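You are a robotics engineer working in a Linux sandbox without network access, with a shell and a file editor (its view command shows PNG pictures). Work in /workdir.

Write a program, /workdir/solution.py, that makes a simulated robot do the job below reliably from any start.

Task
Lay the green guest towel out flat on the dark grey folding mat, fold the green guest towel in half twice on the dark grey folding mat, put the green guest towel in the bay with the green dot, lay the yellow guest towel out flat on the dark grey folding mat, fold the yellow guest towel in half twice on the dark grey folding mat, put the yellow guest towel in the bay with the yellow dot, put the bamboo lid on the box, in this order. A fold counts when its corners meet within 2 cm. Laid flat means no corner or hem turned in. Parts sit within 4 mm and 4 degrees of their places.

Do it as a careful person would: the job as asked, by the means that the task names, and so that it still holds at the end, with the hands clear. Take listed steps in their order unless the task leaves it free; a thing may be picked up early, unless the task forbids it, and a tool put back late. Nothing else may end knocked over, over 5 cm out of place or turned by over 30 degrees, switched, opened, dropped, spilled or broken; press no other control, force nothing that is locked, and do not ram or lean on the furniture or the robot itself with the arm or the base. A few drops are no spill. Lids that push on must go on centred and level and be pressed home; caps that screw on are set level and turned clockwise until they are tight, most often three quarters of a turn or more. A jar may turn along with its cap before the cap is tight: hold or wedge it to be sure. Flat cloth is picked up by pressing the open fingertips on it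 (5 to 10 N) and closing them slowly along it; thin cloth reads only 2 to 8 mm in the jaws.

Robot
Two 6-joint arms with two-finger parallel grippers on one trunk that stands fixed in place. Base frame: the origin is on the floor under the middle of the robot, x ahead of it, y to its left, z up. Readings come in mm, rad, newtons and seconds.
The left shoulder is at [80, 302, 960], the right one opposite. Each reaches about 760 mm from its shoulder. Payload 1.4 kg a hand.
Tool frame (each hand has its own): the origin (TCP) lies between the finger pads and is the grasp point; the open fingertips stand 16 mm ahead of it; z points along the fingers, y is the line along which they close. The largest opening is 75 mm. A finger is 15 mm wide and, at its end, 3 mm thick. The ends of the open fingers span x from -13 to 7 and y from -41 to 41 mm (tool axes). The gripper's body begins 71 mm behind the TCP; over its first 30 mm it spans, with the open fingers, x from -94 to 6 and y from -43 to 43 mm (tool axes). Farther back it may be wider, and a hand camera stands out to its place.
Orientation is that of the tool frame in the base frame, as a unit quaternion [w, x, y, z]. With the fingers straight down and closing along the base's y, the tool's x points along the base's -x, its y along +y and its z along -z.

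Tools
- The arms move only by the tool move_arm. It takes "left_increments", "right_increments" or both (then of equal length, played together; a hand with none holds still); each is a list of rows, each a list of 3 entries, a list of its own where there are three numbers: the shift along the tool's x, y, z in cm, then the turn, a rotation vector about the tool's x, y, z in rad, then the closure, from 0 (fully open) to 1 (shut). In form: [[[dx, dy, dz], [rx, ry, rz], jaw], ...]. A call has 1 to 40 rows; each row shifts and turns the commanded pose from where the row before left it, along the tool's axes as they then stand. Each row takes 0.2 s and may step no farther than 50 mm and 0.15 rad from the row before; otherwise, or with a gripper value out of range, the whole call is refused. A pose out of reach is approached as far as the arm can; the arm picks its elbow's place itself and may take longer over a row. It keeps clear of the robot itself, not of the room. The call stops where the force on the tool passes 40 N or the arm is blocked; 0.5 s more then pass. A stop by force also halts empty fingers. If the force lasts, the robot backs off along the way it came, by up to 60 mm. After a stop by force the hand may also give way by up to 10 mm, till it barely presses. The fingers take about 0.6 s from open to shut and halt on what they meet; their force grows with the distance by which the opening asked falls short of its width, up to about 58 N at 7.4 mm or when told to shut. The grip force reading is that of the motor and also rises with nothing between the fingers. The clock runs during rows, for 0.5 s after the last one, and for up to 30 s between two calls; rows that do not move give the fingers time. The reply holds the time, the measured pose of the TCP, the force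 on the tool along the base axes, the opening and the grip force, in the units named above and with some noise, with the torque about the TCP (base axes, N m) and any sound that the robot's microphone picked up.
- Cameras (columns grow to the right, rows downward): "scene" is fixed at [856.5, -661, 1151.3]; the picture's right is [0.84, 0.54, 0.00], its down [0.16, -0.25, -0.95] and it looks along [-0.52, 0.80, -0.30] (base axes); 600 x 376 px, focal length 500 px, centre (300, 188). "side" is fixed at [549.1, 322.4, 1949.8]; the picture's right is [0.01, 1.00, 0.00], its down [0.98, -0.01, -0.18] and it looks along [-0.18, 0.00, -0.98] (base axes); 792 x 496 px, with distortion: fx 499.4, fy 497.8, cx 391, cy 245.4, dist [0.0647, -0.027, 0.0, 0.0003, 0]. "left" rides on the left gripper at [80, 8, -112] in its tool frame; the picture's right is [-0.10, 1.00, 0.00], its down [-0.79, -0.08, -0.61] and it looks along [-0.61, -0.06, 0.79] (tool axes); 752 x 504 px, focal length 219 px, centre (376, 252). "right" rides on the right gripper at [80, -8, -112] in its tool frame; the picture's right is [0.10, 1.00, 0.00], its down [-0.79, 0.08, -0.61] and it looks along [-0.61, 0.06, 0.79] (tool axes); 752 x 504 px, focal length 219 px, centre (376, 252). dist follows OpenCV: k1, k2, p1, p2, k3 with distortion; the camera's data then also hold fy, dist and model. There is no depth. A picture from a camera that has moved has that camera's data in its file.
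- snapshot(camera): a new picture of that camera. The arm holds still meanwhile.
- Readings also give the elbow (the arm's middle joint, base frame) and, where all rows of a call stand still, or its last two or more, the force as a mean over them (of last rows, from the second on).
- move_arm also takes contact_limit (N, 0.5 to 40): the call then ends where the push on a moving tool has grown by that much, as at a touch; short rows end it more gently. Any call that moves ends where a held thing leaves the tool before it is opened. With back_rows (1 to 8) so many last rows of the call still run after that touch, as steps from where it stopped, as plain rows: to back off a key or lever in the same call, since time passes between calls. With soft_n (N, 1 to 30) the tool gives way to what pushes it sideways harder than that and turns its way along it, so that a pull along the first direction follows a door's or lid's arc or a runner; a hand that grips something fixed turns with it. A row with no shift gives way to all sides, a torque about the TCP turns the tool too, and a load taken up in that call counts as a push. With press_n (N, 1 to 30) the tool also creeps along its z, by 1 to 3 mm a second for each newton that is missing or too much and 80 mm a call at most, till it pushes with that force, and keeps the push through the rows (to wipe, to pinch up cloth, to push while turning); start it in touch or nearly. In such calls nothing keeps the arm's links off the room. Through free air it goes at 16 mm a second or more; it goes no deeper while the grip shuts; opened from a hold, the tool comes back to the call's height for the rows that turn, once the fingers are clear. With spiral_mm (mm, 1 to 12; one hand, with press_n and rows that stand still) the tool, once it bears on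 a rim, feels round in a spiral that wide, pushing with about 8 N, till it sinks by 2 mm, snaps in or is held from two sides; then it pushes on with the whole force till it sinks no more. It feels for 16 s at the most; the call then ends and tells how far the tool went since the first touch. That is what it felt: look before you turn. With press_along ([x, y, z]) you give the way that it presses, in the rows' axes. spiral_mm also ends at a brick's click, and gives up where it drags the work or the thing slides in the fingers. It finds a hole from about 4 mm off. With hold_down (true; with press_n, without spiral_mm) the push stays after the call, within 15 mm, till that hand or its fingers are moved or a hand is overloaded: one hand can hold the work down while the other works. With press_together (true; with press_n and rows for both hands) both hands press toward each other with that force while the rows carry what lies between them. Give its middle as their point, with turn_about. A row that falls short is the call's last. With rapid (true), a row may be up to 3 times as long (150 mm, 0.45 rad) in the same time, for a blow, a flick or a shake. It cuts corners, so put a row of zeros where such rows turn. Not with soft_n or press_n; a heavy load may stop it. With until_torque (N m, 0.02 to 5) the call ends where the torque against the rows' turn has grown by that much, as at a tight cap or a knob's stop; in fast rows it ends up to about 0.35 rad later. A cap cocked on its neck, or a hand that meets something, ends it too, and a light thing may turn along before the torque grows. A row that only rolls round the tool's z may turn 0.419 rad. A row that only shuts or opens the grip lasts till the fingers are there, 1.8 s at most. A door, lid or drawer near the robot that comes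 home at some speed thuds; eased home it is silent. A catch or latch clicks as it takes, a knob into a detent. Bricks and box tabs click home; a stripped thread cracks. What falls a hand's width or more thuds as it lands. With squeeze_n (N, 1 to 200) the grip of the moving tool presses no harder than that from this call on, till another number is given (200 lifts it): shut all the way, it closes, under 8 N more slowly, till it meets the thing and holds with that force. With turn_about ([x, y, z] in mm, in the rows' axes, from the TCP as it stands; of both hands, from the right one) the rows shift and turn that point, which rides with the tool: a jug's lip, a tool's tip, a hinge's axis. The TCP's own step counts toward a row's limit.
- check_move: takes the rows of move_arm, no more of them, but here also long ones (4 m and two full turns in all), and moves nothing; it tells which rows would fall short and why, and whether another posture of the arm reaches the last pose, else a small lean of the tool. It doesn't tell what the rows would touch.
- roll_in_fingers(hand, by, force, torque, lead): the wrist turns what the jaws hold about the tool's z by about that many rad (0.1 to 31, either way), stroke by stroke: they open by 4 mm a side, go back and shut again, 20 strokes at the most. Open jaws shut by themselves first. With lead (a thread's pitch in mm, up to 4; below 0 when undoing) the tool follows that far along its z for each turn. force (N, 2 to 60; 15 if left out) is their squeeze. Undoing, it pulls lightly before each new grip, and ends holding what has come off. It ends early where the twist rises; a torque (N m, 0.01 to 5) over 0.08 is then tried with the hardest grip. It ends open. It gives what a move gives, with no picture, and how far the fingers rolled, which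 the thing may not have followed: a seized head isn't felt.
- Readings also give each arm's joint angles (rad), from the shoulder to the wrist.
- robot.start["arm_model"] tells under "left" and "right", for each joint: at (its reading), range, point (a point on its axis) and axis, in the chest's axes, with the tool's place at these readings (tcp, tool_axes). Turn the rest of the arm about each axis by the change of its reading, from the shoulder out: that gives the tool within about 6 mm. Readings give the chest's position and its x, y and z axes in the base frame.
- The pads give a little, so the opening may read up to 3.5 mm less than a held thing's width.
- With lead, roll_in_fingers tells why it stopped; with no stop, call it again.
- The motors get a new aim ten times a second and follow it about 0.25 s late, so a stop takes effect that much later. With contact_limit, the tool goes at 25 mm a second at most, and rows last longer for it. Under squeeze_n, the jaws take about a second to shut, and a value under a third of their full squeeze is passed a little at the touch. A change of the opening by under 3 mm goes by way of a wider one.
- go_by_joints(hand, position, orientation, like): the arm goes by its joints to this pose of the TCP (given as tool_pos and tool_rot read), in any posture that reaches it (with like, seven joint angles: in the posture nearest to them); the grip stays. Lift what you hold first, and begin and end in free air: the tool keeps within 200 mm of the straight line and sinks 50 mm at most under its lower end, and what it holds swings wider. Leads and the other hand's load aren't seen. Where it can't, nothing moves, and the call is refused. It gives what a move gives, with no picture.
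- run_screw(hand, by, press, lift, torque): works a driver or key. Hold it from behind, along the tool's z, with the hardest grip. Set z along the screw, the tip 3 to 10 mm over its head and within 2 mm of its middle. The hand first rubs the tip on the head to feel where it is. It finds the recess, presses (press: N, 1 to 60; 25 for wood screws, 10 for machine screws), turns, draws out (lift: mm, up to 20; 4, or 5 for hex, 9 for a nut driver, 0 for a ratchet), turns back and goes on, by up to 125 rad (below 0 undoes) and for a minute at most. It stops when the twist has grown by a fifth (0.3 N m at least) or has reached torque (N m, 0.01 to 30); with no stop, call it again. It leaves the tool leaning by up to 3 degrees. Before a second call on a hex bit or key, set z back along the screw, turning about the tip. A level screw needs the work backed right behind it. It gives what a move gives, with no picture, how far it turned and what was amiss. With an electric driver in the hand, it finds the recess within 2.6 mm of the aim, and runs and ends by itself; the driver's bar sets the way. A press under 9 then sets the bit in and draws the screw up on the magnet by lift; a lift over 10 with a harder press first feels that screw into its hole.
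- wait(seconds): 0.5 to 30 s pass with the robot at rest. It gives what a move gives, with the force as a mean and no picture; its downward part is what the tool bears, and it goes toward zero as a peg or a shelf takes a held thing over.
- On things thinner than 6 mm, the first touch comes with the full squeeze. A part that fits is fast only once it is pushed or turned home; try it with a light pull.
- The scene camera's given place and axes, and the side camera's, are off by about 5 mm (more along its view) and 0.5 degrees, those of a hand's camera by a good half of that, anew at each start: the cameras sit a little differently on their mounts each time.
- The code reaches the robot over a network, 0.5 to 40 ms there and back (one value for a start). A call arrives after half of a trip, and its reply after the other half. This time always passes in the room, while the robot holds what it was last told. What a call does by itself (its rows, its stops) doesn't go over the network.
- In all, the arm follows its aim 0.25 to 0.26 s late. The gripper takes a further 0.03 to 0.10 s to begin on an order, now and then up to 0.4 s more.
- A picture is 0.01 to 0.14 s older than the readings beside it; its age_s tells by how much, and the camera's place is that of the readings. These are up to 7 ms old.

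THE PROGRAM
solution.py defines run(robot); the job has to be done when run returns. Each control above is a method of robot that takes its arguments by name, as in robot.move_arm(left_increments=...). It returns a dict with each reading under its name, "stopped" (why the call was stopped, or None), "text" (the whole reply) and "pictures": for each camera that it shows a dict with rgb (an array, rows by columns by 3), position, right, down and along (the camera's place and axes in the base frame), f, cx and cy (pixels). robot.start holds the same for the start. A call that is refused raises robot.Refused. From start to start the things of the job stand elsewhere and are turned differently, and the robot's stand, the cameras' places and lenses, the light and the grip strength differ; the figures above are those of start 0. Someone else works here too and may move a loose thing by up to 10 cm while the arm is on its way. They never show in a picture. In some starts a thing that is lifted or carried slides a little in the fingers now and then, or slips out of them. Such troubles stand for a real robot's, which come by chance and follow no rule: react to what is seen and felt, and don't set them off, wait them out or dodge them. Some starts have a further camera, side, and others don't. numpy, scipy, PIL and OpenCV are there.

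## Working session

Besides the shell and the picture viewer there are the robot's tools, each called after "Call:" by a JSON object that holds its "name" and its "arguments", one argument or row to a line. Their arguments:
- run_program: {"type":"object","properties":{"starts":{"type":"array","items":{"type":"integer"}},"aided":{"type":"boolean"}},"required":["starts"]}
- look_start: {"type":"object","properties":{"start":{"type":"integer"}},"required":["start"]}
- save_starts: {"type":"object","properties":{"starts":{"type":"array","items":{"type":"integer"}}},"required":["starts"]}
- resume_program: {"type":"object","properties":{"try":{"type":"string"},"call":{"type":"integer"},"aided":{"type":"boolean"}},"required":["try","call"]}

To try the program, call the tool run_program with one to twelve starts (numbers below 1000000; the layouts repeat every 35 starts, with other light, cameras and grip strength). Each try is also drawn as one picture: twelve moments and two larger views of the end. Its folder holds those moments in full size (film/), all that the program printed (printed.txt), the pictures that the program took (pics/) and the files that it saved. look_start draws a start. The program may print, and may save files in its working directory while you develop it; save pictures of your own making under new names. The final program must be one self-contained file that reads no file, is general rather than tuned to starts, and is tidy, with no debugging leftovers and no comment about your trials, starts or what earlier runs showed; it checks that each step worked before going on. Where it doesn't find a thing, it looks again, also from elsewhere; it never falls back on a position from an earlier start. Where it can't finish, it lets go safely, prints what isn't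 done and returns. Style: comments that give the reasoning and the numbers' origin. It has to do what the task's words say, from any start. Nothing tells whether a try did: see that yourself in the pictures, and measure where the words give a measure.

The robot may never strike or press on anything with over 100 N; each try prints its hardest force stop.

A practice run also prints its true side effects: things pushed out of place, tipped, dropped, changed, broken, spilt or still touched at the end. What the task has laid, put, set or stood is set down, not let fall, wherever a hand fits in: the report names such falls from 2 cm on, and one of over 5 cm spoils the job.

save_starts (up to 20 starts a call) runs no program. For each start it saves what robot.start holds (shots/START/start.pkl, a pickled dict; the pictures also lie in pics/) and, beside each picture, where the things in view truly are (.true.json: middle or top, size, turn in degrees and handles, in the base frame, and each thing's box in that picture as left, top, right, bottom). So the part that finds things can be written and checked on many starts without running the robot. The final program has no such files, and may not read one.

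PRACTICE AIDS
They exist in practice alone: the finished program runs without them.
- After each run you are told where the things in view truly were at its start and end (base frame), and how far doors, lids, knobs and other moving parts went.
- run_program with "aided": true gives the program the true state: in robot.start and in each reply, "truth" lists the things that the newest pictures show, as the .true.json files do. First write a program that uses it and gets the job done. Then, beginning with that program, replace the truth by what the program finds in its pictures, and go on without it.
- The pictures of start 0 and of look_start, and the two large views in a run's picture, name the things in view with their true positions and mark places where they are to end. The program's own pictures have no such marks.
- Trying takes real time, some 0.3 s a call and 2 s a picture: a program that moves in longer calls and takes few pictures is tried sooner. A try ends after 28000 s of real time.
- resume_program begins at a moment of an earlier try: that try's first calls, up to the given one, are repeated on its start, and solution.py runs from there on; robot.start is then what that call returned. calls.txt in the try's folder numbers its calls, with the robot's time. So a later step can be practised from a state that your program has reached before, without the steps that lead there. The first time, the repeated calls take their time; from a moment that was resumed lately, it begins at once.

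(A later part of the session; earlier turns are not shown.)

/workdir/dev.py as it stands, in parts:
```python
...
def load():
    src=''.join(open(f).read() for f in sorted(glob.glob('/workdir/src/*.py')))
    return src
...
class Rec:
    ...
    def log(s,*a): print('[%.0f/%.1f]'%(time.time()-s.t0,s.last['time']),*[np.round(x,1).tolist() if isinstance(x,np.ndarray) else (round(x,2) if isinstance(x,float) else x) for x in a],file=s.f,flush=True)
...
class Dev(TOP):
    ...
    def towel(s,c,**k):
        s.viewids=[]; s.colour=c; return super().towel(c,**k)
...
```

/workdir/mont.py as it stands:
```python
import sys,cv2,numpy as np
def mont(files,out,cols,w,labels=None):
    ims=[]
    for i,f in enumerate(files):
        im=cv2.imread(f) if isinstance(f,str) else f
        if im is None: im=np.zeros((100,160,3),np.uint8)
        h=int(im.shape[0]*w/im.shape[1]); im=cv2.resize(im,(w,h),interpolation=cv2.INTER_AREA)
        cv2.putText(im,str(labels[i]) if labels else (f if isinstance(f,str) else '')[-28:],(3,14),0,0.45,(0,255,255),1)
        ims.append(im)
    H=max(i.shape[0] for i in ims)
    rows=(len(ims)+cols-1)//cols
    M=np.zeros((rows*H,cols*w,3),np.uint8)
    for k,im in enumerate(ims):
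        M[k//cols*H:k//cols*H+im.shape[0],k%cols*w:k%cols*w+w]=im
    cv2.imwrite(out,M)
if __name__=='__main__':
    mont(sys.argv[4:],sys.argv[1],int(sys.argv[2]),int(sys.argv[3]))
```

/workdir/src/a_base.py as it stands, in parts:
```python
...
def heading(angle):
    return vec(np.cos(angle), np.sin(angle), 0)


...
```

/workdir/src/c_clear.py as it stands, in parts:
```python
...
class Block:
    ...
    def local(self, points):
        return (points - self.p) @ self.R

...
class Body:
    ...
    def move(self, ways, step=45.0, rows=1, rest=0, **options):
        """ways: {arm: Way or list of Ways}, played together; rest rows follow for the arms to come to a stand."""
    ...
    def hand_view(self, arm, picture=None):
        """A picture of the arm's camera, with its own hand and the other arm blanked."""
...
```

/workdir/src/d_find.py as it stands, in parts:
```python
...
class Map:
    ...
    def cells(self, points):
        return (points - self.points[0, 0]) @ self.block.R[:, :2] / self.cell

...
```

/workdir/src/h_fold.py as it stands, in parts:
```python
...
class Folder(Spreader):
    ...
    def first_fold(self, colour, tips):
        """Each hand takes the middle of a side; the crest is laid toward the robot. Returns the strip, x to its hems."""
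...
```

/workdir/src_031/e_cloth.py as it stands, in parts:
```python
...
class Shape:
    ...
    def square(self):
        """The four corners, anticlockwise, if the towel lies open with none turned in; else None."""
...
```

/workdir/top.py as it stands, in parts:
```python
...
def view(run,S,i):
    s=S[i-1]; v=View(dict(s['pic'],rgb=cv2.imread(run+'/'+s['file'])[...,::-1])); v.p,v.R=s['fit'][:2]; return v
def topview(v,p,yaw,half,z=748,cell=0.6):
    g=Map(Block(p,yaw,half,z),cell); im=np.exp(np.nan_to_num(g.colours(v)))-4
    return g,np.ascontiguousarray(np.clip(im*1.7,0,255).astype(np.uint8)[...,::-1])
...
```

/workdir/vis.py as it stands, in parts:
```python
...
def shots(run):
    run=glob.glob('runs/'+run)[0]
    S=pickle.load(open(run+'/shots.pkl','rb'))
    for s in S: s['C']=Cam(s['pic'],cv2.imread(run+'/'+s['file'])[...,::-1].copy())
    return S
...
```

```bash
cd /workdir; for d in runs/03[2-9]* runs/04[1-3]*; do echo "== $d"; grep -E "^\[.*(strip|pinched|p[0-9]|laid|open|out|end) +tip|variant" $d/log.txt | cut -d' ' -f2- | cut -c1-150; done | head -90; for d in runs/031*; do grep -E "F2 n" $d/log.txt | cut -d' ' -f2- | sed "s/^ */${d:14} /" | cut -c1-150; done
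```

```text
== runs/032_start15
strip   tip [116, 8, 143] w 74.8 e [11, 11, -246, -246] n [48, 46, 40, 45] z [13, 7, 5, 11] xy 257
pinched tip [4, 26, 10] w 8.8 e [86, 87, -104, -100] n [46, 44, 40, 45] z [14, 7, 7, 12] xy 191
p0      tip [3, 29, 119] w 8.8 e [40, 18, -12, -6] n [46, 42, 40, 53] z [43, 31, 7, 27] xy 52
p1      tip [-140, 34, 129] w 8.8 e [22, -1, -34, -25] n [57, 56, 53, 70] z [52, 48, 30, 56] xy 56
p2      tip [-110, 31, 104] w 8.8 e [14, 3, -34, -17] n [46, 40, 42, 52] z [20, 14, 5, 18] xy 48
p3      tip [-58, 29, 80] w 8.8 e [-19, -42, -72, -51] n [46, 41, 43, 55] z [3, 3, 5, 5] xy 53
p4      tip [-9, 29, 49] w 8.8 e [-52, -71, -102, -83] n [47, 41, 40, 56] z [3, 3, 7, 11] xy 50
p5      tip [29, 30, 26] w 8.8 e [-62, -81, -111, -91] n [50, 44, 41, 58] z [3, 3, 8, 13] xy 50
p6      tip [63, 29, 16] w 8.8 e [-67, -85, -113, -93] n [50, 43, 40, 57] z [3, 3, 8, 17] xy 47
open    tip [64, 29, 16] w 35.0 e [-70, -88, -116, -97] n [49, 42, 38, 56] z [3, 3, 8, 16] xy 47
out     tip [90, 27, 85] w 35.0 e [-96, -114, -142, -123] n [52, 45, 41, 59] z [3, 3, 8, 16] xy 47
== runs/033_start15
strip   tip [116, 7, 143] w 74.8 e [11, 11, -246, -246] n [49, 47, 42, 47] z [13, 7, 5, 11] xy 257
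pinched tip [-92, 23, 13] w 8.8 e [194, 194, -19, -15] n [43, 41, 26, 32] z [13, 7, 3, 11] xy 214
p0      tip [-67, 20, 47] w 8.8 e [169, 169, -18, -13] n [45, 43, 24, 33] z [13, 7, 30, 45] xy 188
p1      tip [-32, 21, 69] w 8.8 e [134, 134, -20, -13] n [44, 42, 26, 33] z [13, 7, 52, 74] xy 154
p2      tip [5, 24, 73] w 8.5 e [96, 96, -24, -11] n [42, 40, 26, 33] z [13, 7, 61, 82] xy 121
p3      tip [43, 26, 50] w 8.5 e [60, 60, -24, -8] n [39, 37, 29, 35] z [13, 7, 42, 63] xy 85
p4      tip [64, 25, 28] w 8.5 e [45, 44, -26, -10] n [38, 36, 28, 34] z [13, 7, 30, 41] xy 72
open    tip [65, 26, 28] w 39.4 e [46, 46, -23, 0] n [37, 35, 38, 43] z [12, 6, 34, 47] xy 69
== runs/034_start15
strip   tip [116, 8, 143] w 74.8 e [12, 12, -246, -245] n [48, 46, 41, 46] z [13, 7, 5, 11] xy 257
pinched tip [-94, 26, 11] w 8.2 e [194, 194, -20, -14] n [42, 40, 22, 27] z [13, 7, 4, 10] xy 215
laid    tip [47, 29, 27] w 7.8 e [52, 52, -24, -10] n [39, 37, 20, 29] z [13, 7, 36, 34] xy 79
open    tip [47, 29, 29] w 39.8 e [52, 53, -31, -20] n [39, 37, 24, 33] z [13, 7, 33, 41] xy 85
end     tip [166, -3, 139] w 74.8 e [-63, -63, -125, -100] n [71, 69, 69, 71] z [11, 5, 35, 44] xy 62
== runs/035_start15
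strip   tip [116, 8, 143] w 74.8 e [12, 12, -246, -245] n [48, 46, 41, 46] z [13, 7, 5, 11] xy 257
pinched tip [-98, 28, 9] w 8.5 e [211, 211, -7, 0] n [33, 31, 21, 28] z [13, 7, 3, 19] xy 217
laid    tip [71, 31, 29] w 8.5 e [35, 35, -13, 7] n [34, 32, 20, 29] z [13, 7, 33, 41] xy 50
open    tip [71, 29, 29] w 40.5 e [35, 35, 35, 43] n [35, 33, 29, 29] z [13, 7, 49, 52] xy 10
end     tip [166, -4, 139] w 75.1 e [-59, -59, -49, -36] n [68, 66, 65, 64] z [9, 3, 20, 17] xy 23
== runs/036_start15
strip   tip [116, 7, 143] w 74.8 e [11, 11, -246, -246] n [49, 47, 42, 47] z [13, 7, 5, 11] xy 257
pinched tip [-9, 49, 13] w 8.8 e [94, 94, -92, -87] n [36, 34, 21, 28] z [13, 7, 6, 11] xy 187
laid    tip [50, 54, 20] w 8.8 e [-79, -89, -94, -72] n [44, 45, 37, 51] z [3, 5, 20, 21] xy 26
open    tip [49, 53, 19] w 34.7 e [-80, -90, -95, -74] n [46, 46, 38, 53] z [3, 5, 20, 20] xy 26
out     tip [77, 46, 85] w 34.7 e [-107, -117, -122, -102] n [53, 53, 45, 60] z [3, 5, 20, 20] xy 25
== runs/037_start15
strip   tip [116, 7, 143] w 74.8 e [11, 11, -246, -246] n [49, 47, 42, 47] z [13, 7, 5, 11] xy 257
pinched tip [-106, 25, 9] w 6.5 e [221, 221, -16, -2] n [36, 35, 13, 28] z [13, 7, 11, 18] xy 237
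laid    tip [66, 30, 29] w 6.1 e [44, 44, -18, 4] n [33, 31, 14, 29] z [13, 7, 38, 43] xy 65
open    tip [67, 30, 28] w 40.1 e [43, 43, 27, 34] n [32, 30, 28, 35] z [13, 7, 42, 42] xy 16
end     tip [167, -5, 139] w 74.5 e [-56, -56, -64, -52] n [67, 65, 66, 68] z [11, 5, 23, 20] xy 12
== runs/038_start15
strip   tip [116, 8, 143] w 74.8 e [11, 11, -246, -246] n [48, 46, 41, 46] z [13, 7, 5, 11] xy 257
pinched tip [-115, 37, 12] w 7.1 e [226, 227, -9, -3] n [25, 23, 12, 19] z [13, 7, 7, 24] xy 236
laid    tip [71, 40, 30] w 6.8 e [37, 38, -12, 4] n [22, 20, 11, 21] z [13, 7, 34, 43] xy 51
open    tip [71, 39, 30] w 39.8 e [37, 37, 17, 31] n [23, 21, 23, 21] z [13, 7, 37, 39] xy 20
end     tip [167, -5, 138] w 74.8 e [-59, -58, -76, -59] n [67, 65, 69, 67] z [11, 5, 29, 23] xy 18
== runs/039_start15
strip   tip [115, 7, 144] w 74.8 e [12, 12, -245, -245] n [48, 46, 41, 46] z [13, 7, 5, 11] xy 257
pinched tip [-105, 12, 11] w 6.8 e [218, 219, -24, -13] n [47, 45, 25, 36] z [13, 7, 14, 20] xy 244
laid    tip [63, 16, 30] w 6.5 e [51, 50, -27, -6] n [42, 40, 23, 39] z [13, 7, 39, 48] xy 79
open    tip [62, 15, 30] w 40.5 e [51, 50, 25, 33] n [42, 40, 40, 44] z [13, 7, 51, 51] xy 26
end     tip [166, -3, 139] w 75.1 e [-53, -53, -64, -51] n [61, 59, 62, 62] z [11, 5, 22, 19] xy 13
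== runs/041_start15
strip   tip [116, 8, 143] w 74.8 e [12, 11, -246, -246] n [48, 46, 41, 46] z [13, 7, 5, 11] xy 257
== runs/042_start15
strip   tip [116, 8, 143] w 74.8 e [12, 11, -246, -246] n [48, 46, 41, 46] z [13, 7, 5, 11] xy 257
== runs/043_start15
strip   tip [116, 8, 143] w 74.8 e [11, 11, -246, -246] n [48, 46, 41, 46] z [13, 7, 5, 11] xy 257
variant depth 42 flap 44 width 56 tilt 0.12 roll 0.55
pinched tip [-106, 21, 15] w 7.1 e [212, 212, -18, -11] n [37, 35, 23, 34] z [13, 7, 19, 26] xy 230
laid    tip [55, 22, 30] w 6.8 e [48, 48, -15, 1] n [34, 32, 19, 38] z [13, 7, 49, 48] xy 65
open    tip [54, 21, 30] w 39.8 e [49, 49, 31, 37] n [34, 32, 42, 42] z [13, 7, 45, 48] xy 21
end     tip [167, -4, 138] w 75.1 e [-64, -64, -72, -53] n [60, 58, 74, 68] z [10, 4, 18, 17] xy 20
1 F2 n [-3, -14, 7, 10] e [-2, -14, 2, 14] z [3, 17, 15, 3] xy 37 3d 40 0.27 775
11 F2 n [-5, -11, 7, 9] e [-5, -13, -1, 20] z [3, 11, 14, 3] xy 38 3d 39 0.28 775
11 F2 n [-16, -10, 13, 13] e [-26, -6, 22, 10] z [3, 18, 3, 14] xy 56 3d 56 0.29 772
14 F2 n [-6, 0, 9, -2] e [-12, -9, 21, 0] z [8, 3, 3, 18] xy 36 3d 37 0.28 769
14 F2 n [-3, -4, 7, 0] e [-12, 1, 19, -7] z [11, 22, 3, 5] xy 33 3d 34 0.27 775
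15 F2 n [4, -17, 4, 10] e [3, -18, -2, 17] z [3, 15, 21, 3] xy 44 3d 45 0.28 772
15 F2 n [6, 4, 0, -10] e [-5, 13, 0, -9] z [3, 3, 19, 13] xy 26 3d 28 0.27 773
19 F2 n [5, 11, 4, -19] e [-8, 25, 6, -23] z [3, 6, 4, 3] xy 56 3d 56 0.29 774
19 F2 n [-3, -5, -3, 11] e [-7, -15, -6, 27] z [15, 5, 3, 3] xy 44 3d 44 0.28 776
2 F2 n [-8, -8, 11, 6] e [-5, -10, -1, 16] z [3, 16, 22, 3] xy 30 3d 33 0.28 773
20 F2 n [2, -1, -1, 0] e [-9, 4, 13, -7] z [15, 22, 3, 8] xy 22 3d 25 0.28 777
20 F2 n [-1, -4, 5, 0] e [-10, -6, 17, 0] z [12, 3, 3, 20] xy 28 3d 29 0.28 769
24 F2 n [3, -4, 1, 0] e [-8, 0, 5, 3] z [5, 15, 18, 3] xy 13 3d 18 0.25 781
24 F2 n [1, -1, 0, 0] e [-5, -11, -4, 19] z [15, 9, 4, 3] xy 30 3d 31 0.26 773
3 F2 n [2, -23, 9, 11] e [5, -28, 4, 18] z [3, 4, 25, 3] xy 57 3d 57 0.3 772
5 F2 n [0, -2, 6, -4] e [-12, -2, 24, -11] z [10, 18, 3, 3] xy 37 3d 37 0.27 775
7 F2 n [1, -14, 2, 12] e [2, -19, -1, 19] z [3, 5, 17, 3] xy 46 3d 46 0.29 773
7 F2 n [12, -7, -3, -2] e [23, -2, -13, -7] z [4, 17, 7, 3] xy 40 3d 40 0.27 776
9 F2 n [10, -4, -5, -2] e [14, -7, -7, -1] z [8, 6, 12, 20] xy 25 3d 26 0.27 777
```

```bash
cd /workdir; grep -n -E "SHAPE|FOLD1" runs/040_start16/log.txt | head -8 | cut -c1-170;  grep -E "SHAPE|FOLD1" runs/031_start24/log.txt | head -8 | cut -c1-170; grep -E "SHAPE|FOLD1" runs/031_start19/log.txt | head -8 | cut -c1-170; sed -n 60,84p runs/040_start16/calls.txt | tr '\n' ';'
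```

```text
6:[73/27.5] SHAPE 1 #31 green area 0.41 whole open 0.41 top 794 at [87, 30]
10:[238/60.9] SHAPE 2 #49 green area 0.86 whole open 0.83 top 774 far-left-near-right [238, 190, 253, 230] diag 306 338 at [57, -15]
11:[272/72.3] SHAPE 3 #60 green area 1.06 whole open 1.0 top 748 far-left-near-right [257, 251, 253, 256] diag 363 356 at [85, 4]
14:[394/98.1] FOLD1 #83 green size [121.8, 234.9] excess 23.63 area 0.524 yaw -5
19:[417/107.9] SHAPE 4 #97 green area 0.53 whole open 0.5 top 765 at [-4, 7]
25:[533/137.1] SHAPE 5 #119 green area 0.52 whole open 0.51 top 781 at [60, -13]
29:[682/172.6] SHAPE 6 #143 green area 0.81 whole open 0.79 top 770 at [62, -43]
33:[777/198.9] SHAPE 7 #162 green area 0.97 whole open 0.93 top 765 far-left-near-right [251, 252, 228, 248] diag 342 350 at [-20, -27]
[130/49.5] SHAPE 1 #35 green area 0.40 whole open 0.4 top 795
[195/75.8] SHAPE 2 #47 green area 0.63 whole open 0.62 top 766
[317/110.4] SHAPE 3 #65 green area 0.60 whole open 0.56 top 780
[397/134.8] SHAPE 4 #79 green area 0.93 whole open 0.89 top 769
[504/167.2] SHAPE 5 #95 green area 1.00 whole open 0.95 top 757 sides [241, 242, 257, 246] diag 356 342
[521/177.0] SHAPE 6 #104 green area 1.03 whole open 0.99 top 748 sides [244, 255, 254, 254] diag 355 358
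[617/206.7] FOLD1 #122 green size [123.0, 226.0] excess 23.16 area 0.509 yaw 1
[813/267.1] SHAPE 7 #162 yellow area 0.31 PART open 0.34 top 777
[131/42.9] SHAPE 1 #32 green area 0.27 whole open 0.28 top 807
[273/76.2] SHAPE 2 #55 green area 0.51 whole open 0.48 top 783
[358/101.7] SHAPE 3 #70 green area 0.95 whole open 0.91 top 762
[452/134.2] SHAPE 4 #86 green area 0.97 whole open 0.93 top 762 sides [235, 231, 256, 246] diag 350 334
[469/145.0] SHAPE 5 #96 green area 1.06 whole open 1.0 top 749 sides [255, 256, 256, 253] diag 359 363
[550/170.9] FOLD1 #116 green size [125.3, 243.0] excess 17.92 area 0.521 yaw 4
[726/224.3] SHAPE 6 #155 yellow area 0.30 PART open 0.32 top 793
[799/246.2] SHAPE 7 #167 yellow area 0.30 whole open 0.3 top 793
60 72.5 s snapshot;61 72.9 s check_move;62 73.0 s check_move;63 76.5 s move_arm;64 76.5 s snapshot;65 76.7 s snapshot;66 77.8 s move_arm;67 78.5 s move_arm;68 79.3 s move_arm;69 80.0 s move_arm;70 80.8 s move_arm;71 81.5 s move_arm;72 82.7 s move_arm;73 86.1 s move_arm;74 87.1 s move_arm;75 87.2 s snapshot;76 87.3 s snapshot;77 92.3 s move_arm;78 93.5 s move_arm;79 94.8 s move_arm;80 94.9 s check_move;81 98.1 s move_arm;82 98.1 s snapshot;83 98.3 s snapshot;84 99.7 s move_arm;
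```

```bash
cd /workdir; cat > solution.py <<'EOF'
import sys; sys.path.insert(0,'/workdir')
from dev import *
class X(Dev):
    def snap(s,tag):
        s.rec.tag=tag
        for a in s.arms: s.hand_view(a); s.log(tag,a.name,'tip',s.work.local(a.tip),'w',a.width)
        s.rec.snapshot(camera='scene')
    def release(s,arms,width=45.):
        way=-heading(s.work.yaw)
        s.snap('laid'); s.move({a:Way(width=width) for a in arms},rest=1); s.snap('open')
        s.move({a:Way(a.goal[0]+25*way+4*UP) for a in arms},step=12); s.snap('back')
        s.move({a:[Way(p:=a.goal[0]-15*a.goal[1][:,2]),Way(p+50*UP)] for a in arms},step=30); s.rec.tag='end'
def run(robot):
    s=X(robot,('040_start16',60))
    sh=s.towel('green'); s.first_fold('green',sh.square())
EOF
```

```text
(no output)
```

Call:
{"name": "resume_program", "arguments": {
  "try": "040_start16",
  "call": 60,
  "aided": true
}}

```text
start 16: the program ran to its end; ended at 99 s after 34 calls; force stops 0; side effects: none; picture: runs/054_start16/film.png
truly, at the start (base frame, mm): green guest towel middle [482.0, -7.0, 758.0], its own corners [[488.0, 44.0, 743.0], [410.0, 9.0, 743.0], [466.0, -117.0, 743.0], [609.0, 56.0, 769.0]], 41% lying open; dark grey folding mat top [465.0, -145.0, 740.0], turned -90.0 degrees; bay with the green dot top [385.0, 215.0, 746.0], turned -90.0 degrees; yellow guest towel middle [455.0, -296.0, 755.0], its own corners [[509.0, -290.0, 743.0], [410.0, -348.0, 743.0], [443.0, -226.0, 749.0], [566.0, -202.0, 743.0]], 43% lying open; bay with the yellow dot top [555.0, 215.0, 746.0], turned -90.0 degrees; bamboo lid middle [454.0, -482.0, 758.0], turned -93.0 degrees; bamboo towel box middle [470.0, 215.0, 767.0], turned -90.0 degrees
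truly, at the end (base frame, mm): green guest towel middle [416.0, -33.0, 747.0], its own corners [[471.0, 93.0, 747.0], [469.0, -161.0, 745.0], [476.0, -162.0, 752.0], [479.0, 95.0, 753.0]], 48% lying open; dark grey folding mat top [465.0, -145.0, 740.0], turned -90.0 degrees; bay with the green dot top [385.0, 215.0, 746.0], turned -90.0 degrees; yellow guest towel middle [455.0, -296.0, 755.0], its own corners [[509.0, -290.0, 743.0], [410.0, -348.0, 743.0], [443.0, -226.0, 749.0], [566.0, -202.0, 743.0]], 43% lying open; bay with the yellow dot top [555.0, 215.0, 746.0], turned -90.0 degrees; bamboo lid middle [454.0, -482.0, 758.0], turned -93.0 degrees; bamboo towel box middle [470.0, 215.0, 767.0], turned -90.0 degrees; red t-shirt middle [480.0, 478.0, 770.0], its own corners (two of the hem, then the upper outer ends) [[432.0, 643.0, 750.0], [497.0, 558.0, 810.0], [608.0, 521.0, 751.0], [381.0, 571.0, 782.0]], the middle of its top edge [543.0, 328.0, 752.0], 19% lying open; blue t-shirt middle [777.0, -378.0, 780.0], its own corners (two of the hem, then the upper outer ends) [[788.0, -375.0, 789.0], [744.0, -516.0, 781.0], [789.0, -407.0, 840.0], [635.0, -281.0, 743.0]], the middle of its top edge [681.0, -366.0, 768.0], 15% lying open
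```

```bash
cd /workdir; d=$(ls -d runs/* | tail -1); cat $d/log.txt | cut -c1-170; python -c "
from mont import mont; import cv2,glob
fs=[f for f in sorted(glob.glob('$d/s0*.png')) if any('_'+k+'_' in f for k in ('laid','open','back','end'))]; mont([cv2.imread(f)[:400,100:650] if 'scene' not in f else cv2.imread(f)[120:330,150:450] for f in fs],'view/a.png',3,500,[f.split('/')[-1][4:-4] for f in fs])"
```

```text
[33/86.1]    pinch ('l', 5.8, 45.4) ('r', 5.8, 44.1)
[37/86.1]    pinched: corners along closing line [-104, -102, 105, 101] miss [-3, 1] [-2, -2]
[67/91.2] laid left tip [-50.9, 119.4, 15.9] w 5.6
[69/91.2] laid right tip [-53.1, -97.9, 14.2] w 5.8
[75/92.6] open left tip [-51.1, 120.5, 15.5] w 34.6
[76/92.6] open right tip [-52.4, -97.6, 16.3] w 34.7
[82/93.9] back left tip [-74.9, 119.0, 22.5] w 34.6
[83/93.9] back right tip [-76.7, -98.3, 19.1] w 34.7
[93/98.5] FOLD1 #94 green size [128.4, 258.2] excess 1.46 area 0.535 yaw 0
[93/98.5]    F1 n [-3, -5, 2, 5] e [127, -127, -128, 129] z [7, 5, 12, 13] xy 257 3d 257 0.48 765
```

View /workdir/view/a.png

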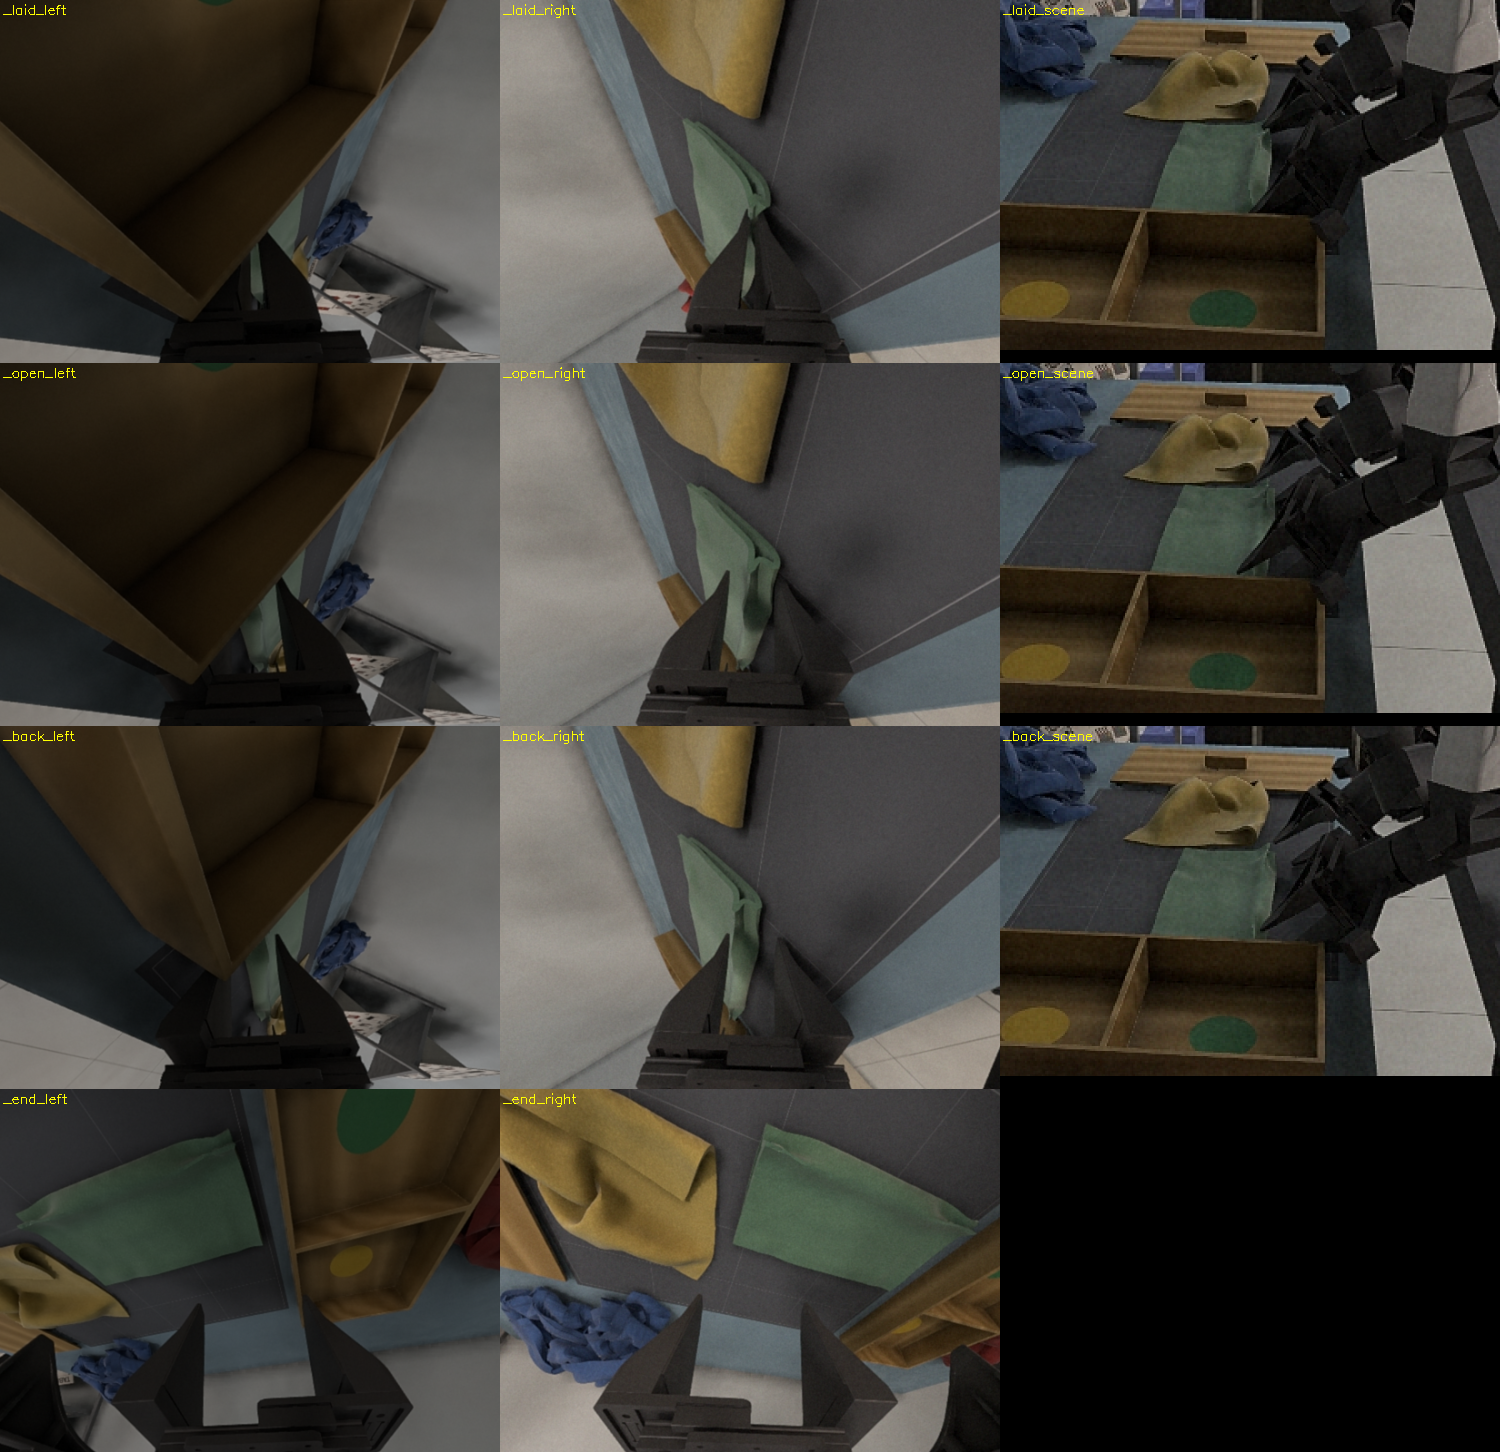

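```bash
cd /workdir; cat > cz1.py <<'EOF'
import sys
from top import *
ims=[];lab=[]
for pat in sys.argv[1].split(','):
  for run in sorted(glob.glob('runs/'+pat+'*')):
    if not os.path.exists(run+'/folds.pkl'): continue
    S=pickle.load(open(run+'/shots.pkl','rb'))
    for f in pickle.load(open(run+'/folds.pkl','rb')):
        if f['k']!=1 or f['C'] is None: continue
        C=f['C']; p,yaw,half=f['block']; N,E=heading(yaw),heading(yaw+np.pi/2)
        for sg,i in ((-1,f['views'][1]),(1,f['views'][0])):
            a=C[(C-C.mean(0))@E*sg>0]; a=a[np.argsort(a[:,2])]
            v=view(run,S,i); g,im=topview(v,a.mean(0)-30*N-8*sg*E,yaw,(50,25),z=749,cell=0.4)
            for q,col in zip(a,((255,0,0),(0,0,255))):
                ray=q-v.p; q2=v.p+ray*(g.block.top-v.p[2])/ray[2]; b=g.cells(q2); cv2.circle(im,(int(b[1]),int(b[0])),2,col,-1)
            ims.append(im); lab.append('%d'%((a[1]-a[0])@E*sg))
print(len(ims))
mont(ims[:48],'view/a.png',12,125,lab[:48])
EOF
python cz1.py 031,040
```

```text
50
```

View /workdir/view/a.png

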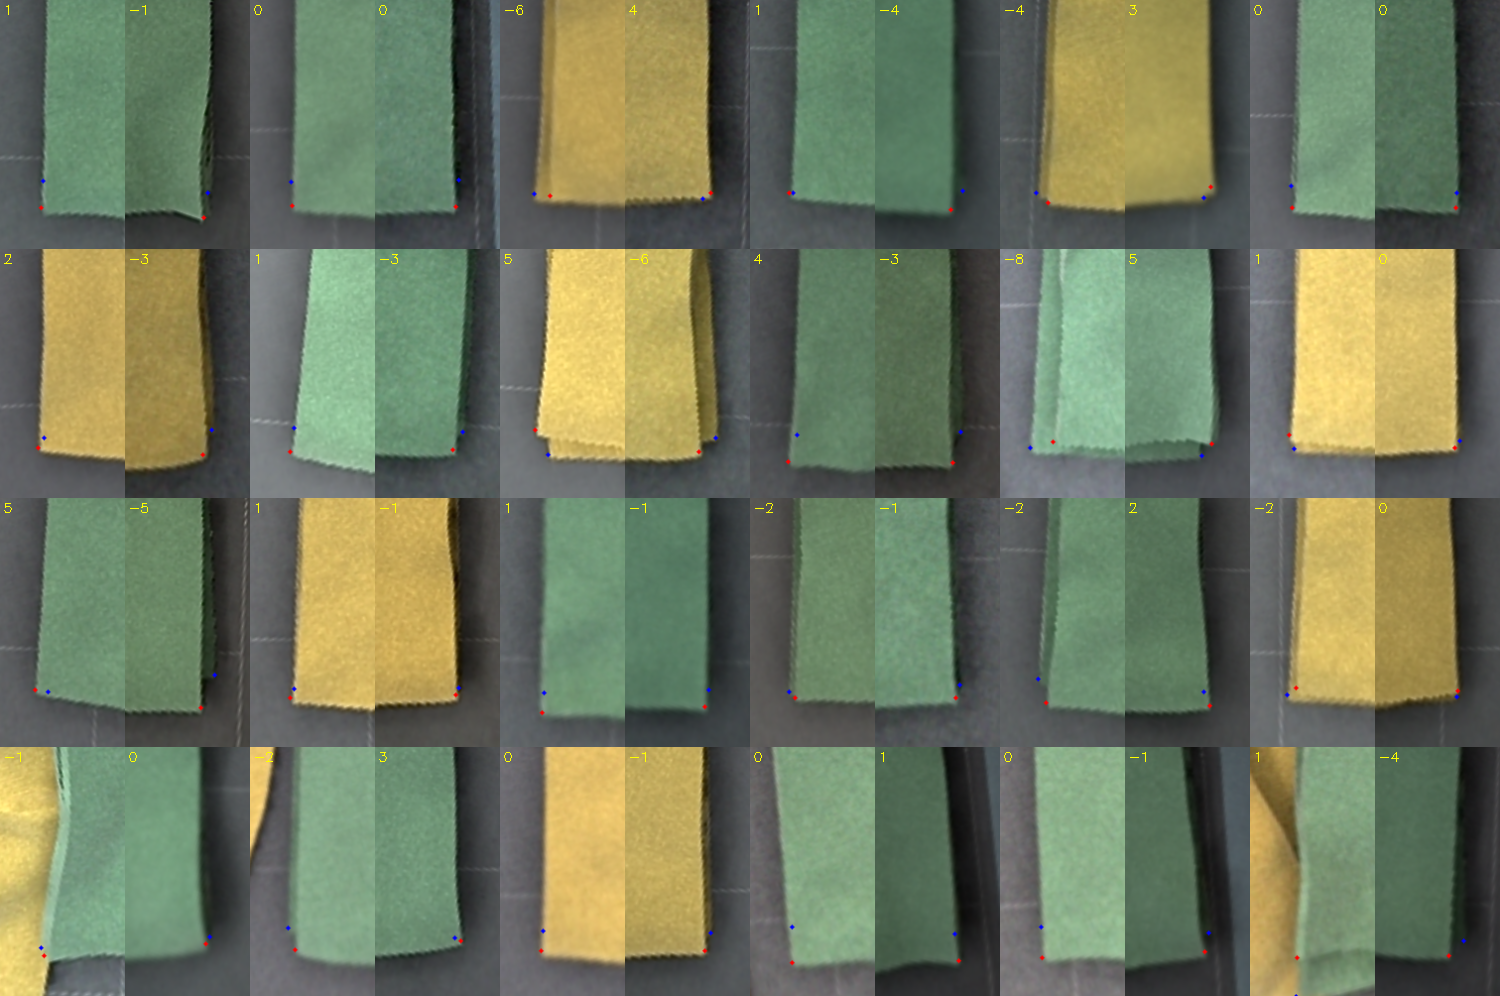

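```bash
cd /workdir; cat > mc.py <<'EOF'
import numpy as np
r=np.random.default_rng(0); n=20000; g=lambda m,s:r.normal(m,s,n)
def sim(s0=0,c0=1,sc=5,ss=3.3,choose=False,le=4.5,ln=4):
    s=g(s0,ss); s=abs(s) if choose else s; c=g(c0,sc)
    a=np.c_[s,c-s]; b=np.c_[14-1.3*s+g(0,2.6),c+s+g(2,3)]; t=np.c_[g(0,le),g(0,ln)]
    P=np.stack([-a/2,a/2,t+b/2,t-b/2],1); d=np.linalg.norm(P[:,:,None]-P[:,None],axis=3).max((1,2))
    return 'med %.1f  <=15 %.2f <=17 %.2f  <=20 %.2f'%(np.median(d),(d<=15).mean(),(d<=17).mean(),(d<=20).mean())
for k in (dict(),dict(c0=-2),dict(c0=-2,s0=2),dict(c0=-2,s0=3),dict(c0=-2,s0=4),dict(c0=-2,choose=True),dict(c0=-2,s0=3,sc=2.5),dict(c0=-2,s0=3,sc=2.5,ss=2),dict(c0=-2,s0=3,le=2.5,ln=2.5)): print(k,sim(**k))
EOF
python mc.py
```

```text
{} med 16.5  <=15 0.35 <=17 0.55  <=20 0.80
{'c0': -2} med 16.3  <=15 0.38 <=17 0.57  <=20 0.80
{'c0': -2, 's0': 2} med 15.0  <=15 0.50 <=17 0.70  <=20 0.89
{'c0': -2, 's0': 3} med 14.8  <=15 0.52 <=17 0.73  <=20 0.91
{'c0': -2, 's0': 4} med 14.7  <=15 0.54 <=17 0.73  <=20 0.91
{'c0': -2, 'choose': True} med 14.2  <=15 0.60 <=17 0.81  <=20 0.96
{'c0': -2, 's0': 3, 'sc': 2.5} med 13.9  <=15 0.63 <=17 0.81  <=20 0.95
{'c0': -2, 's0': 3, 'sc': 2.5, 'ss': 2} med 13.2  <=15 0.73 <=17 0.89  <=20 0.98
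{'c0': -2, 's0': 3, 'le': 2.5, 'ln': 2.5} med 13.9  <=15 0.62 <=17 0.79  <=20 0.93
```

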